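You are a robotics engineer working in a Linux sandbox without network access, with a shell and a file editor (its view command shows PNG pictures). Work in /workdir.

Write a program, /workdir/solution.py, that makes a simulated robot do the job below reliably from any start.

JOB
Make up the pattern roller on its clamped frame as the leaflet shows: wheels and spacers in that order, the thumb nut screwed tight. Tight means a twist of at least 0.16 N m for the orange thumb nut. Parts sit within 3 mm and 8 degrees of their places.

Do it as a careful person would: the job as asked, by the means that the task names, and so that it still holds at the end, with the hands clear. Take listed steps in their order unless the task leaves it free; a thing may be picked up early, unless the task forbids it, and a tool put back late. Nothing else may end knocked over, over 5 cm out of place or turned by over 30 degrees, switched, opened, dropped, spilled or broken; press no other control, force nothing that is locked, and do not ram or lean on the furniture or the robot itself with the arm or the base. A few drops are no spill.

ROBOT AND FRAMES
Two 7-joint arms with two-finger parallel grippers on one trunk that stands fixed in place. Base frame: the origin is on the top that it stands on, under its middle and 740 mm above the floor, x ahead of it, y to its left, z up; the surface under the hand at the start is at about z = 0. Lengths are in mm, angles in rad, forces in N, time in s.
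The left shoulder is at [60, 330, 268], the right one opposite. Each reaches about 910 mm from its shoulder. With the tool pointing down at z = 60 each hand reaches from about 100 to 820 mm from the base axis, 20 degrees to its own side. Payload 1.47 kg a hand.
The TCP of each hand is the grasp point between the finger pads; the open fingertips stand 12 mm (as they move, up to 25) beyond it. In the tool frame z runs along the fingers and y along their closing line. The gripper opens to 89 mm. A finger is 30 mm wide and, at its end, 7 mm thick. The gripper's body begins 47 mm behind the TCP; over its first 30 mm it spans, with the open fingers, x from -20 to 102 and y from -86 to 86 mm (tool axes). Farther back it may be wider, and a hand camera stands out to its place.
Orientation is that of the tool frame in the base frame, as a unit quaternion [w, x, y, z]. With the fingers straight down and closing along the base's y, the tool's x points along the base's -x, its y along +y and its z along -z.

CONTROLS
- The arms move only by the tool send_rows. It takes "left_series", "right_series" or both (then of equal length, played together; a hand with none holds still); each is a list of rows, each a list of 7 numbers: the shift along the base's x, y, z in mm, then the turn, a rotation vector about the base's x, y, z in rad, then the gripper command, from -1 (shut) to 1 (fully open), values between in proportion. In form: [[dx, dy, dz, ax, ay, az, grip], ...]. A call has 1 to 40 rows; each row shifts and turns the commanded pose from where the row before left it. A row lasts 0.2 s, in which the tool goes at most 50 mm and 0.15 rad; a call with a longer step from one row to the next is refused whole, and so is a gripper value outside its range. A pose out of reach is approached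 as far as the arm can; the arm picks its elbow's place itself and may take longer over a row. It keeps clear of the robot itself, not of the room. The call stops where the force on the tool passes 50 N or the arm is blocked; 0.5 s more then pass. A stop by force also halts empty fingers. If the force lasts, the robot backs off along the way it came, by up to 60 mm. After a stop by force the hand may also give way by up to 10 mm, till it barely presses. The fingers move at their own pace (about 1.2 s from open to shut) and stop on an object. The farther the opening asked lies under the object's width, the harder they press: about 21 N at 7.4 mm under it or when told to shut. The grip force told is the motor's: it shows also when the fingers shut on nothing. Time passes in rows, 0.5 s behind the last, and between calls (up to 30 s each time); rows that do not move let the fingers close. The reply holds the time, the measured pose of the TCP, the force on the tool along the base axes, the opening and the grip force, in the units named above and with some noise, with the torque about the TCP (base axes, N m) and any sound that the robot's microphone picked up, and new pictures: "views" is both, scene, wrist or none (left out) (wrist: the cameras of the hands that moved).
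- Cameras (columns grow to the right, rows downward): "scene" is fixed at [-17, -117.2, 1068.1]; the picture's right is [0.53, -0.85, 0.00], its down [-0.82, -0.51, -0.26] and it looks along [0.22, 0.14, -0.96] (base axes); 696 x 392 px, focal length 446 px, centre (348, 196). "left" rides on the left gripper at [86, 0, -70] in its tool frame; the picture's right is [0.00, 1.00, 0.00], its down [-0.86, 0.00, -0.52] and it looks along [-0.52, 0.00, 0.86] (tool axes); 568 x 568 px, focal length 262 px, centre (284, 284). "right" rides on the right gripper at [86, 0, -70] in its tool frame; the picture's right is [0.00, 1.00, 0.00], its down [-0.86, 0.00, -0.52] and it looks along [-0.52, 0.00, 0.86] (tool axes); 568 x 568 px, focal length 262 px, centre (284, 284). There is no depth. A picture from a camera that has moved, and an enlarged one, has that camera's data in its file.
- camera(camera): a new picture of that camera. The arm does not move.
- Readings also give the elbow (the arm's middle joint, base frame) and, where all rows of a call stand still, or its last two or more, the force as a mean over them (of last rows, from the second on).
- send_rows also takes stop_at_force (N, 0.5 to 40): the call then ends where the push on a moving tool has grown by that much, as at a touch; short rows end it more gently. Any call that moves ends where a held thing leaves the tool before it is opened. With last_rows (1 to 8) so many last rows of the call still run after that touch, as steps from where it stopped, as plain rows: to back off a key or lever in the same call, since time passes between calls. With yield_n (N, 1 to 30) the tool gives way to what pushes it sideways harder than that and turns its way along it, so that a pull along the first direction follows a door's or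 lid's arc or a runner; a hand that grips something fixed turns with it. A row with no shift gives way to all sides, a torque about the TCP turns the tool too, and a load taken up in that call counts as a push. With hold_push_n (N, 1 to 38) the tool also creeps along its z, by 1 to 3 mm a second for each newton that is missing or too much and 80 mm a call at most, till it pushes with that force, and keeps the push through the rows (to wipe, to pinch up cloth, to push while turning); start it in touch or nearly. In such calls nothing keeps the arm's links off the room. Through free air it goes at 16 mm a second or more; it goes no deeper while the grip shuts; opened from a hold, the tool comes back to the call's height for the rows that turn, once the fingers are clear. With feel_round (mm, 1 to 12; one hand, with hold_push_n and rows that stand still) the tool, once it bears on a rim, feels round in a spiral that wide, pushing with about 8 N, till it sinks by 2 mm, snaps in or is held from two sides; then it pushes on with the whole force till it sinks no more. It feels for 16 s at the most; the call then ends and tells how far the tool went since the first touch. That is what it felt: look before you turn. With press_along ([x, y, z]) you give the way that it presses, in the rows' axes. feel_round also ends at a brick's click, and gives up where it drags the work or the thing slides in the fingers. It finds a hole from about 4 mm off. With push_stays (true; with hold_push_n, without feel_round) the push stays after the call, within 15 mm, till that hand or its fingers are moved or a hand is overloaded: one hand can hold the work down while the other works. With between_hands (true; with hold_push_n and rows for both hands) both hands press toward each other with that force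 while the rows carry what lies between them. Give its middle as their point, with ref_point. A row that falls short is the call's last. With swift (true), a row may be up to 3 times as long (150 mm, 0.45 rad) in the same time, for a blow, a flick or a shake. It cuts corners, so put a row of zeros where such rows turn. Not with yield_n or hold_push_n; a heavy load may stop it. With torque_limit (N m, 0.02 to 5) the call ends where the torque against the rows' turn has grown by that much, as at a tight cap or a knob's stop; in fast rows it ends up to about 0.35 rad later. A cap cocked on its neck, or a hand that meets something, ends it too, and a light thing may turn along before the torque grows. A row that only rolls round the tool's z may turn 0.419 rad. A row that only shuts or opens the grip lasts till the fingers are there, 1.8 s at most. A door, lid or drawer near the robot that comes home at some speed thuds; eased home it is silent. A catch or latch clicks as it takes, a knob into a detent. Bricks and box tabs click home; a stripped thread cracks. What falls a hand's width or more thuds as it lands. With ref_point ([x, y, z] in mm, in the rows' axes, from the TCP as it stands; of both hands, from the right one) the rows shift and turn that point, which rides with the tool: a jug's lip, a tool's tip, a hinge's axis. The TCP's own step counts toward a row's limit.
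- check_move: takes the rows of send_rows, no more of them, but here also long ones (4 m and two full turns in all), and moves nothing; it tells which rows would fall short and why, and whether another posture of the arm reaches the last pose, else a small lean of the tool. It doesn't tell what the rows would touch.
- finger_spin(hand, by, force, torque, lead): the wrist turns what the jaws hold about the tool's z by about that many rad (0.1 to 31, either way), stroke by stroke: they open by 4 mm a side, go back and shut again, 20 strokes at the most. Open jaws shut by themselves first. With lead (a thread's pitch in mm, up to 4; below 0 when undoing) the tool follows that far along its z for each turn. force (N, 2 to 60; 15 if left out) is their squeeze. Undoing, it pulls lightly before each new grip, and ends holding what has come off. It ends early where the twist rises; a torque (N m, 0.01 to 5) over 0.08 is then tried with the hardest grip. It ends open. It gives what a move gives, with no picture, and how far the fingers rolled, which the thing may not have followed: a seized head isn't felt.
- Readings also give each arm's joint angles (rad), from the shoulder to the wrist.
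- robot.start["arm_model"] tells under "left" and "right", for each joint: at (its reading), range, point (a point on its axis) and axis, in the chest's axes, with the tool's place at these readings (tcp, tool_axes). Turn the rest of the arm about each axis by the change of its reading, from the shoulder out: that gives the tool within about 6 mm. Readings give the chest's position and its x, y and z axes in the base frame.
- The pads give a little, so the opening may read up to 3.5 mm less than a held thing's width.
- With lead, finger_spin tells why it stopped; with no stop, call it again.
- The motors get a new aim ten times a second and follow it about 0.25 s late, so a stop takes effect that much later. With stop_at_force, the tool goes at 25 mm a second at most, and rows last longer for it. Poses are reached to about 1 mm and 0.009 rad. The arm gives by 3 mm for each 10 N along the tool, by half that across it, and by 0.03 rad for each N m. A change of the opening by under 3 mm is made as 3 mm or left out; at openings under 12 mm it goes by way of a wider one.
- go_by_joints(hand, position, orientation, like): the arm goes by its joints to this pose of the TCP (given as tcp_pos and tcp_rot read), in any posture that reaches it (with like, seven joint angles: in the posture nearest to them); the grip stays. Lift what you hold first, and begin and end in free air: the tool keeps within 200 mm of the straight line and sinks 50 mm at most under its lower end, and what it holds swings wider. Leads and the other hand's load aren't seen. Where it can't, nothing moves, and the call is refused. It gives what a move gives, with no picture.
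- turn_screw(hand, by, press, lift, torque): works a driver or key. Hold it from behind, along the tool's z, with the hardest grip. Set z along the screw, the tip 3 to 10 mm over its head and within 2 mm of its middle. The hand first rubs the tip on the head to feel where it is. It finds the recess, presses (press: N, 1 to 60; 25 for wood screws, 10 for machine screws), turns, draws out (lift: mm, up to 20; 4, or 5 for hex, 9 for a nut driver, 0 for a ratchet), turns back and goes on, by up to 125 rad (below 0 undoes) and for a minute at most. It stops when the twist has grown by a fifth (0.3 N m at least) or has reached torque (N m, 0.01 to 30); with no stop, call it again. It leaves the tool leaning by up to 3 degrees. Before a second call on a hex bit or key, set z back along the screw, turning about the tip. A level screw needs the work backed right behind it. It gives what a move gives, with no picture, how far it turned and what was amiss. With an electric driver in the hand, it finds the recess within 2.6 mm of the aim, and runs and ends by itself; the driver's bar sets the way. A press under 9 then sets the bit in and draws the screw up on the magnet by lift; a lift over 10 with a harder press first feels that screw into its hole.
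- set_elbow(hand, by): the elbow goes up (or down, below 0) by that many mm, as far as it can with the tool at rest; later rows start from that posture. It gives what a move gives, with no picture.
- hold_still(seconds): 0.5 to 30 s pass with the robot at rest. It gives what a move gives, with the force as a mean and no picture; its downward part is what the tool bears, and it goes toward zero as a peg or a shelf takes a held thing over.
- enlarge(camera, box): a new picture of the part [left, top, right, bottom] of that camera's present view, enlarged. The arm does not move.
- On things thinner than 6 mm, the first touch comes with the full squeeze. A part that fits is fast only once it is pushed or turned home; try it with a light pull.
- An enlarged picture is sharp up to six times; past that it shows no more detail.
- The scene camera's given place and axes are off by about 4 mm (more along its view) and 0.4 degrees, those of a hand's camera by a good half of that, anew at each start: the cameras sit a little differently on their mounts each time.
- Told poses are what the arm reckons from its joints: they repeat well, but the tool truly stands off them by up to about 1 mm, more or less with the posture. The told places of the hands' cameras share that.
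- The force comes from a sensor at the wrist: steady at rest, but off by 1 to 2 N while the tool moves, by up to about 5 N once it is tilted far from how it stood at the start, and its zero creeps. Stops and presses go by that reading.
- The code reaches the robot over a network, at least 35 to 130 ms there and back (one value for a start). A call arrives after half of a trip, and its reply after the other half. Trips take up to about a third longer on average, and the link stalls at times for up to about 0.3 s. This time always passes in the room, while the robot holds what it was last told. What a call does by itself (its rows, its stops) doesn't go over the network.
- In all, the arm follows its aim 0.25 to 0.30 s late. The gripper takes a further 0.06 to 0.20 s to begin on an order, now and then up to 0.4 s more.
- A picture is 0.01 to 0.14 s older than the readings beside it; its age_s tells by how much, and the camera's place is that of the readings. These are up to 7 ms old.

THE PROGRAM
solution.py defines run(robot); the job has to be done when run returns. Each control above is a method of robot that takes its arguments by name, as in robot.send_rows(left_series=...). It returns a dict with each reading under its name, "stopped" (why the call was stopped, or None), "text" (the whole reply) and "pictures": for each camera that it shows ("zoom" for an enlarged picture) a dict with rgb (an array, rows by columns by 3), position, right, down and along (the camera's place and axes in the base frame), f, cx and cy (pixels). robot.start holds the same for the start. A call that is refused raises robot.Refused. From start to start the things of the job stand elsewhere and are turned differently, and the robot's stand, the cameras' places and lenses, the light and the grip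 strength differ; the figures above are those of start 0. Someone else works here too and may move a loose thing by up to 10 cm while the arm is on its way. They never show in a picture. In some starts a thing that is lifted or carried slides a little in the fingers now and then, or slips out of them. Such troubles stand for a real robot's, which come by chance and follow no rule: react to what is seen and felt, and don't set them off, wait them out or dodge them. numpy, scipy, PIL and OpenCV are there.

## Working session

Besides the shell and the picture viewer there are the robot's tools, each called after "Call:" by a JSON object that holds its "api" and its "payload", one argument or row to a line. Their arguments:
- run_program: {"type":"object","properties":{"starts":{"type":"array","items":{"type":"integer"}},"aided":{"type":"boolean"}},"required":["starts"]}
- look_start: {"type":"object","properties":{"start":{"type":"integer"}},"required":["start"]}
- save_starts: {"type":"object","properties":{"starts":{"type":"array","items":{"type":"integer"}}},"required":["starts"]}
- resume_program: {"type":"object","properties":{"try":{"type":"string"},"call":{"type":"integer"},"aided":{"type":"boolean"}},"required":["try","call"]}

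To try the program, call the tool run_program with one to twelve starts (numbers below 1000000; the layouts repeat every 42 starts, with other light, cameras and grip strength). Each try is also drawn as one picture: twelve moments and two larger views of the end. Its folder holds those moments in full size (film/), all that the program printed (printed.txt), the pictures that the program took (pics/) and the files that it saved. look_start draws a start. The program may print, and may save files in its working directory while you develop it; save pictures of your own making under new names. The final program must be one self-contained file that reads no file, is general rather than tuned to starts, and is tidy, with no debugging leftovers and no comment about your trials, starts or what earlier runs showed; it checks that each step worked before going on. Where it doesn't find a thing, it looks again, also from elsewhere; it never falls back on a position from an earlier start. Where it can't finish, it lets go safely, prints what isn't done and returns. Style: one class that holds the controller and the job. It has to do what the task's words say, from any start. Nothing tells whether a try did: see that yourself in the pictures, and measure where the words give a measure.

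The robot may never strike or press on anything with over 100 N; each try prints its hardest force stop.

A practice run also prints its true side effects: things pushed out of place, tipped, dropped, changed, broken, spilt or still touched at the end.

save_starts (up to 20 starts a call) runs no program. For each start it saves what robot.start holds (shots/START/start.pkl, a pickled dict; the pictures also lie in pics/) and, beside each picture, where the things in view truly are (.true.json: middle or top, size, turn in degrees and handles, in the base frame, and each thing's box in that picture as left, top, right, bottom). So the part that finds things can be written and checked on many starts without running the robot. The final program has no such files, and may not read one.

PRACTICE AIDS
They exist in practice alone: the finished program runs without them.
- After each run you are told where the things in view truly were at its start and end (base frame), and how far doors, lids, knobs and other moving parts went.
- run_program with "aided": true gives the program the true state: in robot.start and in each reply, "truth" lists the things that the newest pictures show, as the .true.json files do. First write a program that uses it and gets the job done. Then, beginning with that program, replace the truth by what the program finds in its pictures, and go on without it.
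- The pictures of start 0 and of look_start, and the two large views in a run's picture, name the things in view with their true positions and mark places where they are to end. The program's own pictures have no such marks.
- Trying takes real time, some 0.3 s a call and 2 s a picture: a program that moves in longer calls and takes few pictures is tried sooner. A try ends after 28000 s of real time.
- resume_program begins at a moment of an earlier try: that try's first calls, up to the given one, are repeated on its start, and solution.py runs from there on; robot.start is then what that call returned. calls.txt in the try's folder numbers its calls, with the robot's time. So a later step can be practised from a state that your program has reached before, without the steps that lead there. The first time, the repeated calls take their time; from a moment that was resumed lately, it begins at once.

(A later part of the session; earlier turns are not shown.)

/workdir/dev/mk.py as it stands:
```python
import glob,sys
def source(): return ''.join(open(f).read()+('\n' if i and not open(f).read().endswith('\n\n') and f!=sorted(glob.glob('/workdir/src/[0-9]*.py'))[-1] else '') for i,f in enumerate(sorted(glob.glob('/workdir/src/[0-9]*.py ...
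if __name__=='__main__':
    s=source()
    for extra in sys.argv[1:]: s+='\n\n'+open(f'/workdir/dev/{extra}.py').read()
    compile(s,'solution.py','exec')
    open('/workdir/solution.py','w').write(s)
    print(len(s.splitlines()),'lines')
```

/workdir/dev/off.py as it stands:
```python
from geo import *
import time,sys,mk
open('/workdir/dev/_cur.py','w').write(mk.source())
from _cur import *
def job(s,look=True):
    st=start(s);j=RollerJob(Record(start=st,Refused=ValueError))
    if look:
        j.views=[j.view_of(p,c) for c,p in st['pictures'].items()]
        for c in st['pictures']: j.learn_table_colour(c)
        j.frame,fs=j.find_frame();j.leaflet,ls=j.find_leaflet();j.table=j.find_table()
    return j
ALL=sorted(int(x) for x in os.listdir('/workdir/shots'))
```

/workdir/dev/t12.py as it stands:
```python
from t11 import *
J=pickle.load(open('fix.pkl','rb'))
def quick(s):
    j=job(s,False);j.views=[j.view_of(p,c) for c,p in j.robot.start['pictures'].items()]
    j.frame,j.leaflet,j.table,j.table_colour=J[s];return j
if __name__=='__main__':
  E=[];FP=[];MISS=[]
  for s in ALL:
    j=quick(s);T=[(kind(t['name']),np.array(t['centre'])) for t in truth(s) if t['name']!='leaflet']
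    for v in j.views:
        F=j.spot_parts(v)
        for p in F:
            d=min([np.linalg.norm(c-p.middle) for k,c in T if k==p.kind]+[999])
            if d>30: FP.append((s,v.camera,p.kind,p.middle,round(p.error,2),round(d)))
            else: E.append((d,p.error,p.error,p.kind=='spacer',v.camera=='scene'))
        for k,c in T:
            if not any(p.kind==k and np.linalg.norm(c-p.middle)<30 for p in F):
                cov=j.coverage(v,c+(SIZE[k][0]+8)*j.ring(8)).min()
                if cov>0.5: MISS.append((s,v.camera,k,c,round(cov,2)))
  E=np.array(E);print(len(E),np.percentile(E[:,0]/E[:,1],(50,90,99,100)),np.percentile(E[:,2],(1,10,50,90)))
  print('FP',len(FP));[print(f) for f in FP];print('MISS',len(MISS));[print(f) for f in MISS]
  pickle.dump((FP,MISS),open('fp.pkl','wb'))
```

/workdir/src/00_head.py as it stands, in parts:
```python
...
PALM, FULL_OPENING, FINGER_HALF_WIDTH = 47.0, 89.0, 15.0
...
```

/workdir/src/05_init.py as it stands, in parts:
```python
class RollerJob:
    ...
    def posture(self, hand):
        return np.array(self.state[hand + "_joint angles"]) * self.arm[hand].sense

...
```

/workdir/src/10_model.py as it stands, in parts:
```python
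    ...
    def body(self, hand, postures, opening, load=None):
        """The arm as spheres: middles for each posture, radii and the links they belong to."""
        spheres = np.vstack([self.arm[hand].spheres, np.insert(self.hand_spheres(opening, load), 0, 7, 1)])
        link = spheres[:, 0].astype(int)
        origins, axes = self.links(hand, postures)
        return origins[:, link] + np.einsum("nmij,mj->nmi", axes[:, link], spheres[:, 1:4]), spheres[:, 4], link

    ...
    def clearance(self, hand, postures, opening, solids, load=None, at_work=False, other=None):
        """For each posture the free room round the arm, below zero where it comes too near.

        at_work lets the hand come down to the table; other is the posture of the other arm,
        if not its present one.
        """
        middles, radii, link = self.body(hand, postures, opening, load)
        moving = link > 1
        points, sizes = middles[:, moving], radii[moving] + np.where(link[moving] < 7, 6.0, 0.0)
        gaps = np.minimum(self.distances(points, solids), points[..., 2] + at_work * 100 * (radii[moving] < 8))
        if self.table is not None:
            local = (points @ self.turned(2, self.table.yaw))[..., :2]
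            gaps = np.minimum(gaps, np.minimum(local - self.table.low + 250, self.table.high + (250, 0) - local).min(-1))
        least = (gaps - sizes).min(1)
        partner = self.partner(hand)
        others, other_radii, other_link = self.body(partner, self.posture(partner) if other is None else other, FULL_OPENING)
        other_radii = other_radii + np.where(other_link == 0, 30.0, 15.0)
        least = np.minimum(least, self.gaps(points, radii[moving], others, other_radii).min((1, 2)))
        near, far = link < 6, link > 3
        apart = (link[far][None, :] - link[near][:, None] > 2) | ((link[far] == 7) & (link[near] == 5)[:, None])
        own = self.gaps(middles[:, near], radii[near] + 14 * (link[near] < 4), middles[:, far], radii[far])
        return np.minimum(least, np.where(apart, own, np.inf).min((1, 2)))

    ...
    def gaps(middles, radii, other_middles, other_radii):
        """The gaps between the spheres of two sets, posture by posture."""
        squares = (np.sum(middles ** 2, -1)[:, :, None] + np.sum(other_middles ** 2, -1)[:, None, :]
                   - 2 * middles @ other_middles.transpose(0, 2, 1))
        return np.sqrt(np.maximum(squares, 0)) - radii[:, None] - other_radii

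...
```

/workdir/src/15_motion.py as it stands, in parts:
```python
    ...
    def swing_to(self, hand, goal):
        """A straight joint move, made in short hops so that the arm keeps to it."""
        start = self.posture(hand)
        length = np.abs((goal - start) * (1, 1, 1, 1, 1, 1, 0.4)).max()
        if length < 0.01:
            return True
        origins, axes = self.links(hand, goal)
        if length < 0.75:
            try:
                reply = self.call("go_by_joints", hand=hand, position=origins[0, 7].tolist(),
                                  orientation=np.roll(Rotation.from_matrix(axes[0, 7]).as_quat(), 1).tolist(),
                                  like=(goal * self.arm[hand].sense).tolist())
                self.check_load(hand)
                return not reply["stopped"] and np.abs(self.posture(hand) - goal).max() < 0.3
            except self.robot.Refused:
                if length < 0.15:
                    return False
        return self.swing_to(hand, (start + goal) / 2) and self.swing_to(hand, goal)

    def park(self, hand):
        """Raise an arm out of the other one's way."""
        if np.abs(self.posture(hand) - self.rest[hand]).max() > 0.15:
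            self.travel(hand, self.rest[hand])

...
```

```bash
cd /workdir; cat src/50_survey.py; cat dev/trace.py; cat dev/sm.py; cat dev/lg.sh
```

```text
    # ------------------------------------------------------------------ looking round

    def survey(self):
        """Find the frame, the leaflet and the parts; tell the order in which the wheels go on."""
        self.views = [self.view_of(picture, camera) for camera, picture in self.robot.start["pictures"].items()]
        self.find_fixtures()
        for hand in HANDS:
            self.park(hand)
        self.views += [self.look(camera) for camera in self.mount]
        for _ in range(10):
            before = self.frame
            self.find_fixtures()
            if self.table is None:
                points = self.spots
                weights = np.prod([1 - 0.8 * self.coverage(view, points) for view in self.views], 0)
            elif len(self.views) < 7 or before is None or np.linalg.norm((self.frame - before) * (1, 1, 150)) > 15:
                points, weights = self.placed(self.frame, (68, 0, 30) + self.ring(24) * (150, 80, 0)), np.ones(24)
            elif self.read_order() is None:
                points = self.placed(self.leaflet, self.on_sheet(WHEEL_PICTURES) - (0, 15, 0))
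                weights = self.random.uniform(size=len(points))
            else:
                break
            self.views.append(self.look_at(points, weights))
        else:
            raise RuntimeError("the frame and the leaflet's steps could not be made out")
        self.spots = self.spots[self.table_margin(self.spots) > 0]
        self.unseen = np.ones(len(self.spots))
        for view in self.views:
            self.note_parts(view)
        return self.read_order()

    def find_fixtures(self):
        """Fit the frame, the leaflet and the table to all the survey's pictures so far."""
        for camera in self.mount:
            self.learn_table_colour(camera)
        self.frame, self.leaflet = (pose if score > 0.33 else None for pose, score in (self.find_frame(), self.find_leaflet()))
        self.table = None if self.frame is None or self.leaflet is None else self.find_table()
        self.rest = {hand: self.choose_rest(hand) for hand in HANDS}

    def coverage(self, view, points):
        """For each point, the chance that a small thing there would be noticed in a view."""
        grain = np.linalg.norm(points - view.position, axis=-1) / view.f
        return self.in_sight(view, points, self.fixtures()) * np.clip(1.3 - grain / 3.5, 0, 0.97)

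    def look_at(self, points, weights):
        """Bring a hand's camera to where it shows the most of some weighted points, and look."""
        points = points[self.random.choice(len(points), 400, p=weights / weights.sum())]
        lowest = 250 if self.table is not None else SHEET_HEIGHT + 50
        choices = []
        for hand in HANDS:
            heading, tilt, distance, swing = self.random.uniform(
                (0, -0.3, 180, -0.6), (2 * np.pi, 1.0, 520, 0.6), (len(points), 4)).T
            axes = self.pointing(heading, tilt)
            places = points - distance[:, None] * (axes @ (-0.2, 0, 1)) - axes @ (70, 0, 0)
            postures = self.solve(hand, places, axes, swing)
            postures = postures[np.isfinite(postures[:, 0]) & (places[:, 2] > lowest)]
            free = self.clearance(hand, postures, self.opening(hand), self.fixtures(), self.load[hand],
                                  other=self.rest[self.partner(hand)])
            choices += [(self.coverage(self.view_from(hand, posture), points).mean()
                         * np.exp(-0.02 * np.abs(posture - self.posture(hand)).sum()), hand, posture)
                        for posture in postures[free > 35]]
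        if not choices:
            raise RuntimeError("there is no room to look from")
        _, hand, posture = max(choices, key=lambda choice: choice[0])
        self.bring(hand, posture)
        return self.look(hand)

    def search(self, kinds, looks):
        """Look over the table until parts of these kinds are known; tell whether they are."""
        def known():
            return all(sum(part.kind == kind for part in self.parts) >= kinds.count(kind) for kind in kinds)

        for camera in [*self.mount] + [None] * looks:
            if not known():
                self.note_parts(self.look(camera) if camera else self.look_at(self.spots + 10 * UP, self.unseen + 1e-4))
        return known()

    def suspect(self, place):
        """Take the table as unseen again, above all round a place."""
        distances = np.linalg.norm(self.spots[:, :2] - place[:2], axis=1)
        self.unseen = np.maximum(self.unseen, 0.05 + np.exp(-(distances / 180) ** 2))

    # ------------------------------------------------------------------ the loose parts

    def silhouette(self, view, kind, middle, extra=0.0):
        """The outline in pixels that a part has when it lies flat with its middle at a point."""
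        radius, height = SIZE[kind]
        rims = middle + np.vstack([(radius + extra) * self.ring(16) + side * height / 2 * UP for side in (-1, 1)])
        return cv2.convexHull(self.project(view, rims).astype(np.float32))

    def blobs(self, view, colour):
        """The compact patches of a colour in a picture: their outlines, areas and middles."""
        mask = cv2.morphologyEx(self.masks(view)[colour].astype(np.uint8), cv2.MORPH_CLOSE, np.ones((3, 3)))
        for contour in cv2.findContours(mask, cv2.RETR_EXTERNAL, cv2.CHAIN_APPROX_SIMPLE)[0]:
            corners = contour + np.array([(0.5, 0), (0, 0.5), (-0.5, 0), (0, -0.5)])
            outline = cv2.convexHull(corners.reshape(-1, 2).astype(np.float32))
            moments = cv2.moments(outline)
            if 25 < moments["m00"] < 2.5 * cv2.contourArea(contour):
                yield outline, moments["m00"], np.array([moments["m10"], moments["m01"]]) / moments["m00"]

    def spot_parts(self, view):
        """The parts on the table that a picture shows, by their colour, size and shape."""
        found, solids = [], self.fixtures()
        for kind, colour in (*zip(SIZE, SIZE), ("spacer", "black"), ("spacer", "grey")):
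            radius, height = SIZE[kind]
            for outline, area, pixel in self.blobs(view, colour):
                middle = self.at_height(view, pixel, height / 2)
                distance = np.linalg.norm(middle - view.position)
                if distance > 4 * view.f or self.table_margin(middle) < 0:
                    continue
                expected = self.silhouette(view, kind, middle)
                shared = cv2.intersectConvexConvex(outline, expected)[0]
                match = shared / (area + cv2.contourArea(expected) - shared)
                if (match > 0.5 and self.in_sight(view, middle + height / 2 * UP, solids)[0]
                        and self.distances(middle[None], solids + self.pedestals())[0] > 0):
                    error = 2 + 0.012 * distance + 1.5 * radius * (1 - match)
                    found.append(Record(kind=kind, middle=middle, error=error))
        found.sort(key=lambda part: part.error)
        return [part for rank, part in enumerate(found)
                if all(np.linalg.norm(other.middle - part.middle) > 18 for other in found[:rank])]

    def is_gone(self, view, part):
        """Whether a picture clearly shows that a part is not where it was."""
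        region = np.zeros(view.rgb.shape[:2], np.uint8)
        if self.coverage(view, part.middle + (SIZE[part.kind][0] + part.error) * self.ring(8)).min() < 0.5:
            return False
        cv2.fillConvexPoly(region, self.silhouette(view, part.kind, part.middle, part.error).astype(np.int32), 1)
        coloured = self.masks(view)[part.kind][region > 0].sum()
        return coloured < 0.25 * cv2.contourArea(self.silhouette(view, part.kind, part.middle))

    def note_parts(self, view):
        """Bring the list of loose parts up to date with a picture."""
        found, kept = self.spot_parts(view), []
        for part in sorted(self.parts, key=lambda part: part.error):
            apart = [np.linalg.norm(other.middle - part.middle) - other.error - part.error
                     if other.kind == part.kind else np.inf for other in found]
            if min(apart, default=np.inf) < SIZE[part.kind][0]:
                again = found.pop(np.argmin(apart))
                if again.error < part.error or min(apart) > 0:
                    part.middle, part.error = again.middle, again.error
            elif self.is_gone(view, part):
                self.suspect(part.middle)
                continue
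            kept.append(part)
        self.parts = kept + found
        self.unseen *= 1 - self.coverage(view, self.spots + 10 * UP)
import time, pickle
np.set_printoptions(precision=2,suppress=True,linewidth=200)
LOG=open('log.txt','w')
def log(*a):
    print(*a,file=LOG,flush=True)
_call=RollerJob.call
def call(self,control,**k):
    self.ncall=getattr(self,'ncall',0)+1
    try: r=_call(self,control,**k)
    except self.robot.Refused as e:
        log(self.ncall,control,'REFUSED',e);raise
    h=k.get('hand') or ('left' if 'left_series' in k else 'right' if 'right_series' in k else None)
    extra={a:b for a,b in r.items() if a not in('text','pictures','truth','chest position','chest axes','t') and not a.startswith(('left_','right_')) and 'joints allow' not in a and b is not None}
    opts={a:b for a,b in k.items() if not a.endswith('series') and a not in('hand','position','orientation','like')}
    if h and 'left_tcp_pos' in r:
        aim=np.sum(k[h+'_series'],0)[[0,1,2,5]] if h+'_series' in k else ''
        dq=round(np.abs(np.array(k['like'])-r[h+'_joint angles']).max(),2) if 'like' in k else ''
        log(self.ncall,r['t'],control,h[0],opts,aim,dq,'->',self.position(h),'F',r[h+'_force'],'Tz',r[h+'_ft_torque'][2],'w',r[h+'_gripper_width'],r[h+'_grip_force'],str(extra)[:400] if extra else '')
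    else:
        self.npic=getattr(self,'npic',0)+1
        log(self.ncall,control,opts,str(extra)[:200] if extra else '')
    if 'truth' in r: self.truth=r['truth']
    return r
RollerJob.call=call
def wrap(name,show=lambda r,s,a:r):
    f=getattr(RollerJob,name)
    def g(self,*a,**k):
        t=time.process_time()
        try: r=f(self,*a,**k)
        except Exception as e:
            log('##',name,'RAISED',repr(e));raise
        log('##',name,[x for x in a if isinstance(x,str)],show(r,self,a),f'{time.process_time()-t:.1f}s')
        return r
    setattr(RollerJob,name,g)
def showplan(p,*_): return None if p is None else f"{p.hand} cost {p.cost:.1f} {getattr(p,'direct','')} at {p.place} tilt {np.arcsin(p.axes[2,0]):.2f} lean {np.arcsin(p.axes[2,1]):.2f} head {np.arctan2(p.axes[1,0],p.axes[0,0]):.2f} open {p.opening} q {p.postures[0]}"
def truths(s,kind):
    return [(t['centre'],t['tilt']) for t in getattr(s,'truth',[]) if {'black':'spacer','orange':'nut'}.get(t['name'].split()[0],t['name'].split()[0])==kind]
wrap('plan_grasp',showplan);wrap('plan_relay',showplan);wrap('find_tip');wrap('pick');wrap('slip_on');wrap('height_on_axle');wrap('spin_nut');wrap('feel_twist');wrap('spinning_room');wrap('roll_range');wrap('look_at',lambda *a:'')
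wrap('route',lambda r,*_:r and len(r))
wrap('find_part',lambda r,s,a:(r[0],r[1],round(float(r[2]),2),'guess',a[2],truths(s,a[1])))
wrap('find_frame');wrap('find_leaflet');wrap('refine_frame',lambda r,s,a:s.frame);wrap('survey')
wrap('inspect_load',lambda r,s,a:(r,s.load[a[0]]))
wrap('note_parts',lambda r,s,a:(a[0].camera,' '.join(f'{p.kind}({p.middle[0]:.0f},{p.middle[1]:.0f})~{p.error:.0f}' for p in s.parts),round(s.unseen.sum())))
wrap('learn_axle',lambda r,s,a:(s.stations[a[0]].foot,s.mount[a[0]][:3],s.mount[a[0]][3:]*1000))
def checkpoint(name):
    f=getattr(RollerJob,name)
    def g(self,*a,**k):
        d={x:y for x,y in self.__dict__.items() if x not in('robot','state')}
        d['views']=[]
        d['lens']={h:Record(**{**v.__dict__,'rgb':None}) for h,v in d['lens'].items()}
        pickle.dump(d,open(f'state_{getattr(self,"ncall",0)}.pkl','wb'));log('== checkpoint',getattr(self,'ncall',0),name,a)
        return f(self,*a,**k)
    setattr(RollerJob,name,g)
checkpoint('add');checkpoint('tighten')
def restore(robot,path):
    j=RollerJob.__new__(RollerJob);j.__dict__.update(pickle.load(open(path,'rb')));j.robot=robot;j.state=robot.start
    return j
import sys,re,glob,numpy as np
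for pat in sys.argv[1:]:
  for d in sorted(glob.glob(f'/workdir/runs/{pat}*')):
    print('=====',d.split('/')[-1]);n=0;routes=0
    for l in open(d+'/log.txt'):
        l=re.sub(r' +',' ',l.replace('array','').replace('np.float64','')).strip()
        m=re.match(r'(\d+) ',l)
        if m: n=int(m.group(1))
        show=False
        f=re.search(r' F \[([^\]]*)\]',l)
        if f and np.linalg.norm(eval(f.group(1)))>8: show=True
        if any(k in l for k in('RAISED','out of reach','feel_round','sound','pick [] False','] False','(False')) : show=True
        if 'feel_round' in l and 'sank' in l: show=False
        pass
        if l.startswith('## route') and 'None' in l: routes+=1
        if 'height_on_axle' in l and 'None' in l: show=True
        if 'stopped' in l and not any(k in l for k in("'stop_at_force': 9.0","'stop_at_force': 8.0} [ 0. 0. -",'twist at the wrist',"'stop_at_force': 4.0","'stop_at_force': 3.0",'feel_round')): show=True
        if l.startswith('## find_part'):
            s=re.search(r'\), ([\d.]+), .guess',l)
            if s and float(s.group(1))<0.55: show=True
        if show: print(n,l.replace("'stop_at_force'",'g').replace("'stopped': 'stopped in",'').replace('the force on the tool changed by as much as was asked; the commanded pose now lies on','F').replace("hand out of reach, approached as far as the arm can",'SHORT')[:230])
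    print('calls',n,'failed routes',routes)
#!/bin/bash
# lg.sh run from to
awk -v a=$2 -v b=$3 '/^[0-9]/{n=$1} n>=a&&n<=b' /workdir/runs/$1*/log.txt | grep -vE "roll_range" | sed "s/array//g; s/np.float64//g; s/  */ /g; s/'stop_at_force'/g/; s/send_rows/rows/; s/go_by_joints/go/; s/'stopped': .stopped in//" | cut -c1-${4:-210}
```

```bash
cd /workdir; ls runs | tail -15; python3 dev/sm.py 023_start0 023_start4 023_start5 023_start8 | cut -c1-260; cat dev/t2.py
```

```text
021_start37
021_start5
022_start37
023_start0
023_start10
023_start11
023_start13
023_start2
023_start3
023_start4
023_start5
023_start6
023_start7
023_start8
023_start9
===== 023_start0
144 144 232.3 send_rows r {'hold_push_n': 7, 'feel_round': 5, 'press_along': [0, 0, -1]} [0. 0. 0. 0.] -> [215. 28.8 115.3] F [10.0, 3.9, 4.2] Tz -0.01 w 23.5 20.8 {'the right tool went since the first touch': [-0.2, -1.3, 0.0]}
145 145 233.1 send_rows r {g: 8.0} [0. 0. 0. 0.] -> [215. 28.8 115.3] F [11.1, 6.3, 2.2] Tz -0.03 w 23.5 21.0
202 202 325.4 send_rows r {g: 5.0} [-0.29 -0.01 -9.78 -0. ] -> [ 197.7 -355.7 31.1] F [0.5, -0.2, -0.5] Tz 0.0 w 50.0 0.1 {'right SHORT': "row 2 (row 2: the arm would meet the robot's body; short by 4.0 mm and 0.0 rad)"}
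203 203 326.2 send_rows r {g: 15.0} [-0.89 -0.11 61.42 -0. ] -> [ 197.4 -355.8 31.1] F [-0.1, -0.3, -0.5] Tz 0.01 w 50.0 0.1 {'right SHORT': "row 1 (row 1: the arm would meet the robot's body; short by 4.0 mm and 0.0 rad)"}
203 ## pick [] False 0.5s
calls 324 failed routes 0
===== 023_start4
60 60 74.8 send_rows l {g: 5.0} [ -0.63 0.4 -16.54 -0. ] -> [193.4 369.8 42. ] F [0.0, 0.2, 0.6] Tz 0.0 w 78.0 0.1 {'left SHORT': "row 3 (row 3: the arm would meet the robot's body; short by 3.0 mm and 0.0 rad)"}
61 ## pick [] False 0.5s
257 257 404.1 send_rows r {'hold_push_n': 7, 'feel_round': 5, 'press_along': [0, 0, -1]} [0. 0. 0. 0.] -> [165.7 -19.7 185.5] F [-5.1, -0.8, 8.1] Tz 0.0 w 30.4 28.0 {'the right tool went since the first touch': [0.3, 0.0, -0.9]}
258 258 406.4 send_rows r {'torque_limit': 0.12, 'ref_point': [-0.6918848758524803, -0.5511515681702193, -29.818139315236976]} [ 0. 0. -0.2 -1. ] -> [165.6 -20.2 185.3] F [-5.7, 1.0, 6.4] Tz 0.01 w 30.4 27.6
calls 280 failed routes 0
===== 023_start5
142 142 218.4 send_rows l {g: 5.0} [-0.42 -0. -9.49 -0. ] -> [189.7 273.8 28.3] F [0.2, 0.1, 0.0] Tz 0.0 w 77.9 0.1 {'left SHORT': "row 2 (row 2: the arm would meet the robot's body; short by 4.0 mm and 0.0 rad)"}
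143 ## pick [] False 1.5s
214 214 344.4 send_rows l {'hold_push_n': 7, 'feel_round': 5, 'press_along': [0, 0, -1]} [0. 0. 0. 0.] -> [314.1 222.5 137.2] F [0.7, 0.5, 1.2] Tz -0.01 w 51.5 26.8 {'the left tool went since the first touch': [-1.2, -1.0, -53.6]}
calls 313 failed routes 0
===== 023_start8
242 242 375.2 go_by_joints l {} 0.1 -> [544.5 349.8 746.2] F [3.1, 8.4, 0.8] Tz -1.26 w 56.9 0.1
243 243 376.6 go_by_joints l {} 0.01 -> [516.2 404.8 803.4] F [2.5, 8.6, 0.1] Tz -1.07 w 56.9 0.0
254 254 390.4 send_rows l {g: 5.0} [ 0.11 -0.15 -9.19 0. ] -> [196.9 355.3 36.9] F [-0.2, 0.3, 0.2] Tz 0.01 w 56.9 0.0 {'left SHORT': "row 2 (row 2: the arm would meet the robot's body; short by 5.0 mm and 0.0 rad)"}
255 ## pick [] False 0.8s
calls 306 failed routes 2
from t12 import *
def setup(s):
    j=quick(s)
    j.parts=[Record(kind=kind(t['name']),middle=np.array(t['centre']),error=3) for t in truth(s) if t['name']!='leaflet']
    j.rest={h:j.choose_rest(h) for h in HANDS};j.stations=j.plan_stations()
    j.spots=j.spots[j.table_margin(j.spots)>0];j.unseen=np.zeros(len(j.spots))
    return j
def show(j,part):
    p=j.plan_grasp(part)
    if p is None: return 'NONE',99
    c=j.clearance(p.hand,p.postures,p.opening,j.fixtures()+j.loose_solids(part),at_work=True,other=j.rest[j.partner(p.hand)]).min()
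    return f"{p.hand[0]}{p.cost:.1f}c{c:.0f}"+('' if p.direct else f"(t{np.arcsin(p.axes[2,0]):.1f},l{np.arcsin(p.axes[2,1]):.2f})"),p.total
if __name__=='__main__':
  for s in [int(a) for a in sys.argv[1:]] or range(42):
    t0=time.time();j=setup(s);o=f"{s} "
    j.stack='green spacer red spacer blue spacer yellow'.split()
    for h,st in j.stations.items():
        q=j.solve(h,np.array([*j.frame[:2],177]),st.axes) if 0 else st.postures[1]
        Q=np.tile(q,(25,1));Q[:,6]=np.linspace(-3,3,25)
        c=j.clearance(h,Q,46,j.fixtures(),other=j.rest[j.partner(h)]);o+=f"{h[0]}{st.cost:.1f}"+(f" q7={q[6]:.1f} "+''.join('#' if x<0 else '+' if x<10 else '.' for x in c) if c.min()<10 else '')+' '
    o+='|'
    for part in j.parts:
        j.stack=[];a,ta=show(j,part)
        j.stack='green spacer red spacer blue spacer yellow'.split()[:{'green':0,'red':2,'blue':4,'yellow':6,'nut':7,'spacer':5}[part.kind]]
        b,tb=show(j,part) if np.linalg.norm(part.middle[:2]-j.frame[:2])<250 else (a,ta)
        if ta>2 or tb>2: o+=f" {part.kind}:{a}"+(f"=>{b}" if tb>ta+.5 else '')
    print(o,round(time.time()-t0),flush=True)
```

```bash
cd /workdir; for f in t12 t18 t19 t21; do echo "--- $f"; cat dev/$f.py; done; ls dev; dev/lg.sh 023_start6 0 400 200 | grep -E "route|plan_|RAISED|checkpoint" | head -80
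```

```text
--- t12
from t11 import *
J=pickle.load(open('fix.pkl','rb'))
def quick(s):
    j=job(s,False);j.views=[j.view_of(p,c) for c,p in j.robot.start['pictures'].items()]
    j.frame,j.leaflet,j.table,j.table_colour=J[s];return j
if __name__=='__main__':
  E=[];FP=[];MISS=[]
  for s in ALL:
    j=quick(s);T=[(kind(t['name']),np.array(t['centre'])) for t in truth(s) if t['name']!='leaflet']
    for v in j.views:
        F=j.spot_parts(v)
        for p in F:
            d=min([np.linalg.norm(c-p.middle) for k,c in T if k==p.kind]+[999])
            if d>30: FP.append((s,v.camera,p.kind,p.middle,round(p.error,2),round(d)))
            else: E.append((d,p.error,p.error,p.kind=='spacer',v.camera=='scene'))
        for k,c in T:
            if not any(p.kind==k and np.linalg.norm(c-p.middle)<30 for p in F):
                cov=j.coverage(v,c+(SIZE[k][0]+8)*j.ring(8)).min()
                if cov>0.5: MISS.append((s,v.camera,k,c,round(cov,2)))
  E=np.array(E);print(len(E),np.percentile(E[:,0]/E[:,1],(50,90,99,100)),np.percentile(E[:,2],(1,10,50,90)))
  print('FP',len(FP));[print(f) for f in FP];print('MISS',len(MISS));[print(f) for f in MISS]
  pickle.dump((FP,MISS),open('fp.pkl','wb'))
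--- t18
from t2 import *
for s in [int(a) for a in sys.argv[1:]] or range(42):
    j=setup(s);o=f"{s} {j.frame.round(2)} "
    j.stack='green spacer red spacer blue spacer yellow'.split()
    for h,st in j.stations.items():
        q=st.postures[1]
        Q=np.tile(q,(25,1));Q[:,6]=np.linspace(-3,3,25)
        mid,rad,link=j.body(h,Q,46);m=link==7
        fx=j.fixtures()
        def f(c): return ''.join('#' if x<0 else '+' if x<10 else '-' if x<20 else '.' for x in c)
        o+=f"\n   {h[0]}{st.cost:.1f} q={q.round(1)}"
        for name,c in (('trunk',(j.distances(mid[:,m],fx[:6])-rad[m]).min(1)),('leaf',(j.distances(mid[:,m],fx[-2:])-rad[m]).min(1)),
                       ('other',j.gaps(mid[:,m],rad[m],*j.body(j.partner(h),j.rest[j.partner(h)],89)[:2]).min((1,2))-10),
                       ('own',j.gaps(mid[:,m],rad[m],mid[:,link<3],rad[link<3]).min((1,2))-10)):
            if c.min()<20: o+=f" {name} {f(c)}"
    if '#' in o or '+' in o: print(o,flush=True)
--- t19
from t2 import *
for s in [int(a) for a in sys.argv[1:]] or range(42):
    t0=time.time();j=setup(s);o=f"{s} "
    for h in HANDS:
      for k,tilt in (('red',-0.4),('spacer',0.4)):
        ax=j.pointing(0.,tilt)
        j.load[h]=Record(kind=k,foot=np.array([0,0,27.]),tilt=tilt)
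        try:
            p=j.plan_relay(h);o+=f" {h[0]}{k[0]}:{p.place[:2]} {p.cost:.1f}"
        except RuntimeError: o+=f" {h[0]}{k[0]}:NONE"
        j.load[h]=None
    print(o,round(time.time()-t0),flush=True)
--- t21
from inhand import *
out={}
for s in samples(['021','023']):
    if not(s.calibrated and s.truth and s.guess[2]>190) or s.run=='023_start5': continue
    f,u,sc=j.find_part(s.view,s.kind,s.guess,UP,(4,1.5,4,.12));ax=j.facing(s.view,s.guess)
    out.setdefault('wheel' if s.kind in WHEELS else s.kind,[]).append([*((f-s.guess)@ax),100*(u@ax[:,0]),sc,*((s.found-s.guess)@ax),s.score])
for k,v in out.items(): print(k,len(v),'\n',np.mean(v,0).round(2),'\n',np.std(v,0).round(2),np.min(v,0)[4])
_cur.py
a.txt
aid1.py
b.txt
base.py
col.py
fix.pkl
fp.pkl
geo.py
inhand.py
kin.py
lg.sh
m1.py
mk.py
mont.py
off.py
ov1.py
ov2.py
ov3.py
ov4.py
ov5.py
probe1.py
probe2.py
probe3.py
probe4.py
probe5.py
sl.py
sm.py
t1.py
t10.py
t11.py
t11.txt
t12.py
t13.py
t14.py
t15.py
t16.py
t17.py
t18.py
t19.py
t2.py
t20.py
t21.py
t3.py
t4.py
t5.py
t6.py
t7.py
t8.py
t9.py
t_wide.py
tab.py
trace.py
## route ['left'] 1 0.0s
## route ['right'] 1 0.0s
## route ['right'] 1 0.0s
## route ['right'] 1 0.0s
## route ['right'] 1 0.0s
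## route ['right'] 1 0.0s
## route ['right'] 1 0.0s
## route ['right'] 1 0.0s
## route ['right'] 1 0.0s
## route ['right'] 1 0.0s
== checkpoint 26 add ('green',)
## plan_grasp [] left cost 1.4 False at [ 125.99 -216.92 0. ] tilt -0.47 lean 0.00 head 2.02 open 66.0 q [-2.11 0.27 0.63 2.41 0.29 0.09 2.45] 5.8s
## route ['right'] 1 0.0s
## route ['left'] None 1.9s
## route ['left'] None 2.0s
## route ['left'] None 3.8s
## route ['left'] None 2.0s
## route ['left'] 2 1.8s
## plan_grasp [] left cost 0.3 True at [340. 60. 0.] tilt 0.00 lean 0.00 head 3.14 open 78.0 q [-0.77 -0.03 0. 2.52 0. 0.65 2.37] 0.1s
## plan_relay ['left'] left cost 0.3 at [340. 60. 0.] tilt -0.48 lean 0.00 head -1.57 open 66.0 q [-2.02 0.52 1.16 2.16 -0.17 1.14 0.85] 0.2s
## route ['left'] 3 0.3s
## plan_grasp [] left cost 0.4 True at [340. 60. 0.] tilt 0.00 lean 0.00 head -1.57 open 78.0 q [-0.77 -0.03 0. 2.52 0. 0.65 0.8 ] 0.1s
## route ['left'] 2 0.1s
## route ['left'] 1 0.0s
## route ['left'] 1 0.0s
## route ['left'] 1 0.0s
## route ['left'] 1 0.0s
## route ['left'] 1 0.0s
## route ['left'] 1 0.0s
## route ['left'] 1 0.0s
## route ['left'] 2 0.1s
## route ['left'] 1 0.0s
## route ['left'] 1 0.0s
== checkpoint 91 add ('spacer',)
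## plan_grasp [] left cost 0.2 True at [306.55 -73.6 0. ] tilt 0.00 lean 0.00 head -0.79 open 50.0 q [-1.02 0.21 -0. 2.21 0. 0.73 -0.24] 0.1s
## route ['left'] 2 0.1s
## route ['left'] 2 0.1s
## route ['left'] 1 0.0s
## route ['left'] 1 0.0s
== checkpoint 114 add ('red',)
## plan_grasp [] right cost 0.7 True at [ 334.07 -342.31 0. ] tilt 0.00 lean 0.00 head 0.00 open 78.0 q [-0.04 -0.44 -0. 2.9 -0. 0.67 -0.05] 0.1s
## route ['left'] 1 0.0s
## route ['right'] 1 0.0s
## route ['right'] 2 0.1s
## route ['right'] 1 0.0s
## route ['right'] 1 0.0s
== checkpoint 144 add ('spacer',)
## plan_grasp [] right cost 0.3 True at [ 386.34 -210.07 0. ] tilt 0.00 lean 0.00 head 2.75 open 50.0 q [ 0.35 -0.17 -0. 2.66 -0. 0.65 -2.4 ] 0.1s
## route ['right'] 1 0.0s
## route ['right'] 1 0.0s
## route ['right'] 1 0.0s
## route ['right'] 1 0.0s
== checkpoint 165 add ('blue',)
## plan_grasp [] left cost 2.9 True at [ 33.91 157.41 0. ] tilt 0.00 lean 0.00 head 0.00 open 78.0 q [ 2.89 -1.13 1.15 2.9 -2.08 -1.24 -0.02] 0.7s
## route ['right'] 1 0.0s
## route ['left'] None 2.2s
## route ['left'] None 2.7s
## route ['left'] None 3.5s
## route ['left'] None 3.6s
## route ['left'] None 5.1s
## route ['left'] 2 3.9s
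## route ['left'] None 2.0s
## route ['left'] None 2.5s
## route ['left'] None 3.4s
## route ['left'] None 3.7s
## route ['left'] None 4.6s
## route ['left'] None 4.6s
## route ['left'] None 5.6s
## slip_on RAISED RuntimeError('the left arm found no free way')
## plan_grasp [] right cost 0.4 True at [340. 60. 0.] tilt 0.00 lean 0.00 head 0.92 open 78.0 q [ 0.95 0.23 0. 2.18 -0. 0.73 0.03] 0.1s
## plan_relay ['left'] left cost 0.6 at [340. 60. 0.] tilt 0.02 lean 0.00 head -0.79 open 66.0 q [-0.78 -0.04 0.02 2.53 0. 0.63 0.02] 0.2s
## route ['left'] None 1.8s
## route ['left'] 3 2.0s
## plan_grasp [] left cost 0.2 True at [340. 60. 0.] tilt 0.00 lean 0.00 head -0.79 open 78.0 q [-0.77 -0.03 0. 2.52 0. 0.65 0.02] 0.1s
## route ['left'] 1 0.0s
## route ['left'] 2 0.1s
## route ['left'] 1 0.0s
## route ['left'] 1 0.0s
== checkpoint 226 add ('spacer',)
## plan_grasp [] right cost 0.4 True at [307.71 175.06 0. ] tilt 0.00 lean 0.00 head 1.05 open 50.0 q [ 1.11 0.46 0. 1.83 -0. 0.85 0.07] 0.1s
```

```bash
cd /workdir; python3 - <<'E'
import re
p='src/15_motion.py';s=open(p).read()
s=s.replace('''                return not reply["stopped"] and np.abs(self.posture(hand) - goal).max() < 0.3
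''','''                return not reply["stopped"] and self.stands_in(hand, goal)
''')
s=s.replace('''    def park(self, hand):
        """Raise an arm out of the other one's way."""
        if np.abs(self.posture(hand) - self.rest[hand]).max() > 0.15:
''','''    def stands_in(self, hand, posture):
        """Whether no part of an arm is far from where it would be in a posture."""
        middles = self.body(hand, [self.posture(hand), posture], FULL_OPENING)[0]
        return np.linalg.norm(middles[0] - middles[1], axis=-1).max() < 60

    def park(self, hand):
        """Raise an arm out of the other one's way."""
        if not self.stands_in(hand, self.rest[hand]):
''')
open(p,'w').write(s)
p='src/10_model.py';s=open(p).read()
s=s.replace('''        own = self.gaps(middles[:, near], radii[near] + 14 * (link[near] < 4), middles[:, far], radii[far])
''','''        padded = radii + 14 * (link < 4) + 16 * (link == 0)
        own = self.gaps(middles[:, near], padded[near], middles[:, far], radii[far])
''')
open(p,'w').write(s)
E
python3 dev/mk.py trace; cat dev/t11.py | head -30; cat dev/base.py | head -40
```

```text
1487 lines
from off import *
def kind(n): return {'black':'spacer','orange':'nut'}.get(n.split()[0],n.split()[0])
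J={}
if __name__=='__main__':
  for s in ALL:
    t0=time.time();j=job(s,False)
    j.views=[j.view_of(p,c) for c,p in j.robot.start['pictures'].items()]
    for c in j.robot.start['pictures']: j.learn_table_colour(c)
    j.frame,fs=j.find_frame();j.leaflet,ls=j.find_leaflet();j.table=j.find_table();J[s]=(j.frame,j.leaflet,j.table,j.table_colour)
    print(s,round(fs,2),round(ls,2),j.read_order(),round(time.time()-t0,1),flush=True)
  pickle.dump(J,open('fix.pkl','wb'))
import numpy as np, pickle, time, json
from scipy.spatial.transform import Rotation as Rot
np.set_printoptions(precision=2,suppress=True,linewidth=160)
DOWN=np.diag([-1.,1,-1])
def rz(a): return Rot.from_rotvec([0,0,a]).as_matrix()
def ry(a): return Rot.from_rotvec([0,a,0]).as_matrix()
def ori(yaw,tilt=0): return rz(yaw)@DOWN@ry(tilt)
class B:
    def __init__(s,robot):
        s.r=robot; s.last=robot.start; s.grip={'left':1,'right':1}
    def call(s,name,**k):
        r=getattr(s.r,name)(**k)
        if 'left_tcp_pos' in r: s.last=r
        return r
    def pos(s,h): return np.array(s.last[h+'_tcp_pos'])
    def rot(s,h):
        q=s.last[h+'_tcp_rot']; return Rot.from_quat([q[1],q[2],q[3],q[0]]).as_matrix()
    def extra(s,r):
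        return {k:v for k,v in r.items() if k not in('text','pictures','truth','chest position','chest axes') and not k.startswith(('left_','right_')) and v is not None}
    def show(s,h,tag='',r=None):
        r=r or s.last
        print(tag,np.array(r[h+'_tcp_pos']),'F',r[h+'_force'],'T',r[h+'_ft_torque'],'w',r[h+'_gripper_width'],'gf',r[h+'_grip_force'],s.extra(r))
    def rows(s,h,rows,tag='',**k):
        r=s.call('send_rows',**{h+'_series':[[float(x) for x in w] for w in rows]},**k); s.show(h,tag); return r
    def go(s,h,p,R=None,grip=None,step=45,tag='',**k):
        if grip is not None: s.grip[h]=grip
        d=np.array(p,float)-s.pos(h)
        w=np.zeros(3) if R is None else Rot.from_matrix(R@s.rot(h).T).as_rotvec()
        n=int(max(1,np.ceil(np.linalg.norm(d)/step),np.ceil(np.linalg.norm(w)/0.14)))
        return s.rows(h,[[*(d/n),*(w/n),s.grip[h]]]*n,tag,**k)
    def setgrip(s,h,g,tag='grip'):
        s.grip[h]=g; return s.rows(h,[[0,0,0,0,0,0,g]],tag)
    def zoom(s,h,X,half):
        p=s.call('camera',camera=h)['pictures'][h]
        d=np.array(X)-p['position'];z=d@p['along']
        u=p['cx']+p['f']*(d@p['right'])/z;v=p['cy']+p['f']*(d@p['down'])/z
        u=min(max(u,half),568-half);v=min(max(v,half),568-half)
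        return s.call('enlarge',camera=h,box=[int(u-half),int(v-half),int(u+half),int(v+half)])['pictures']['zoom']
```

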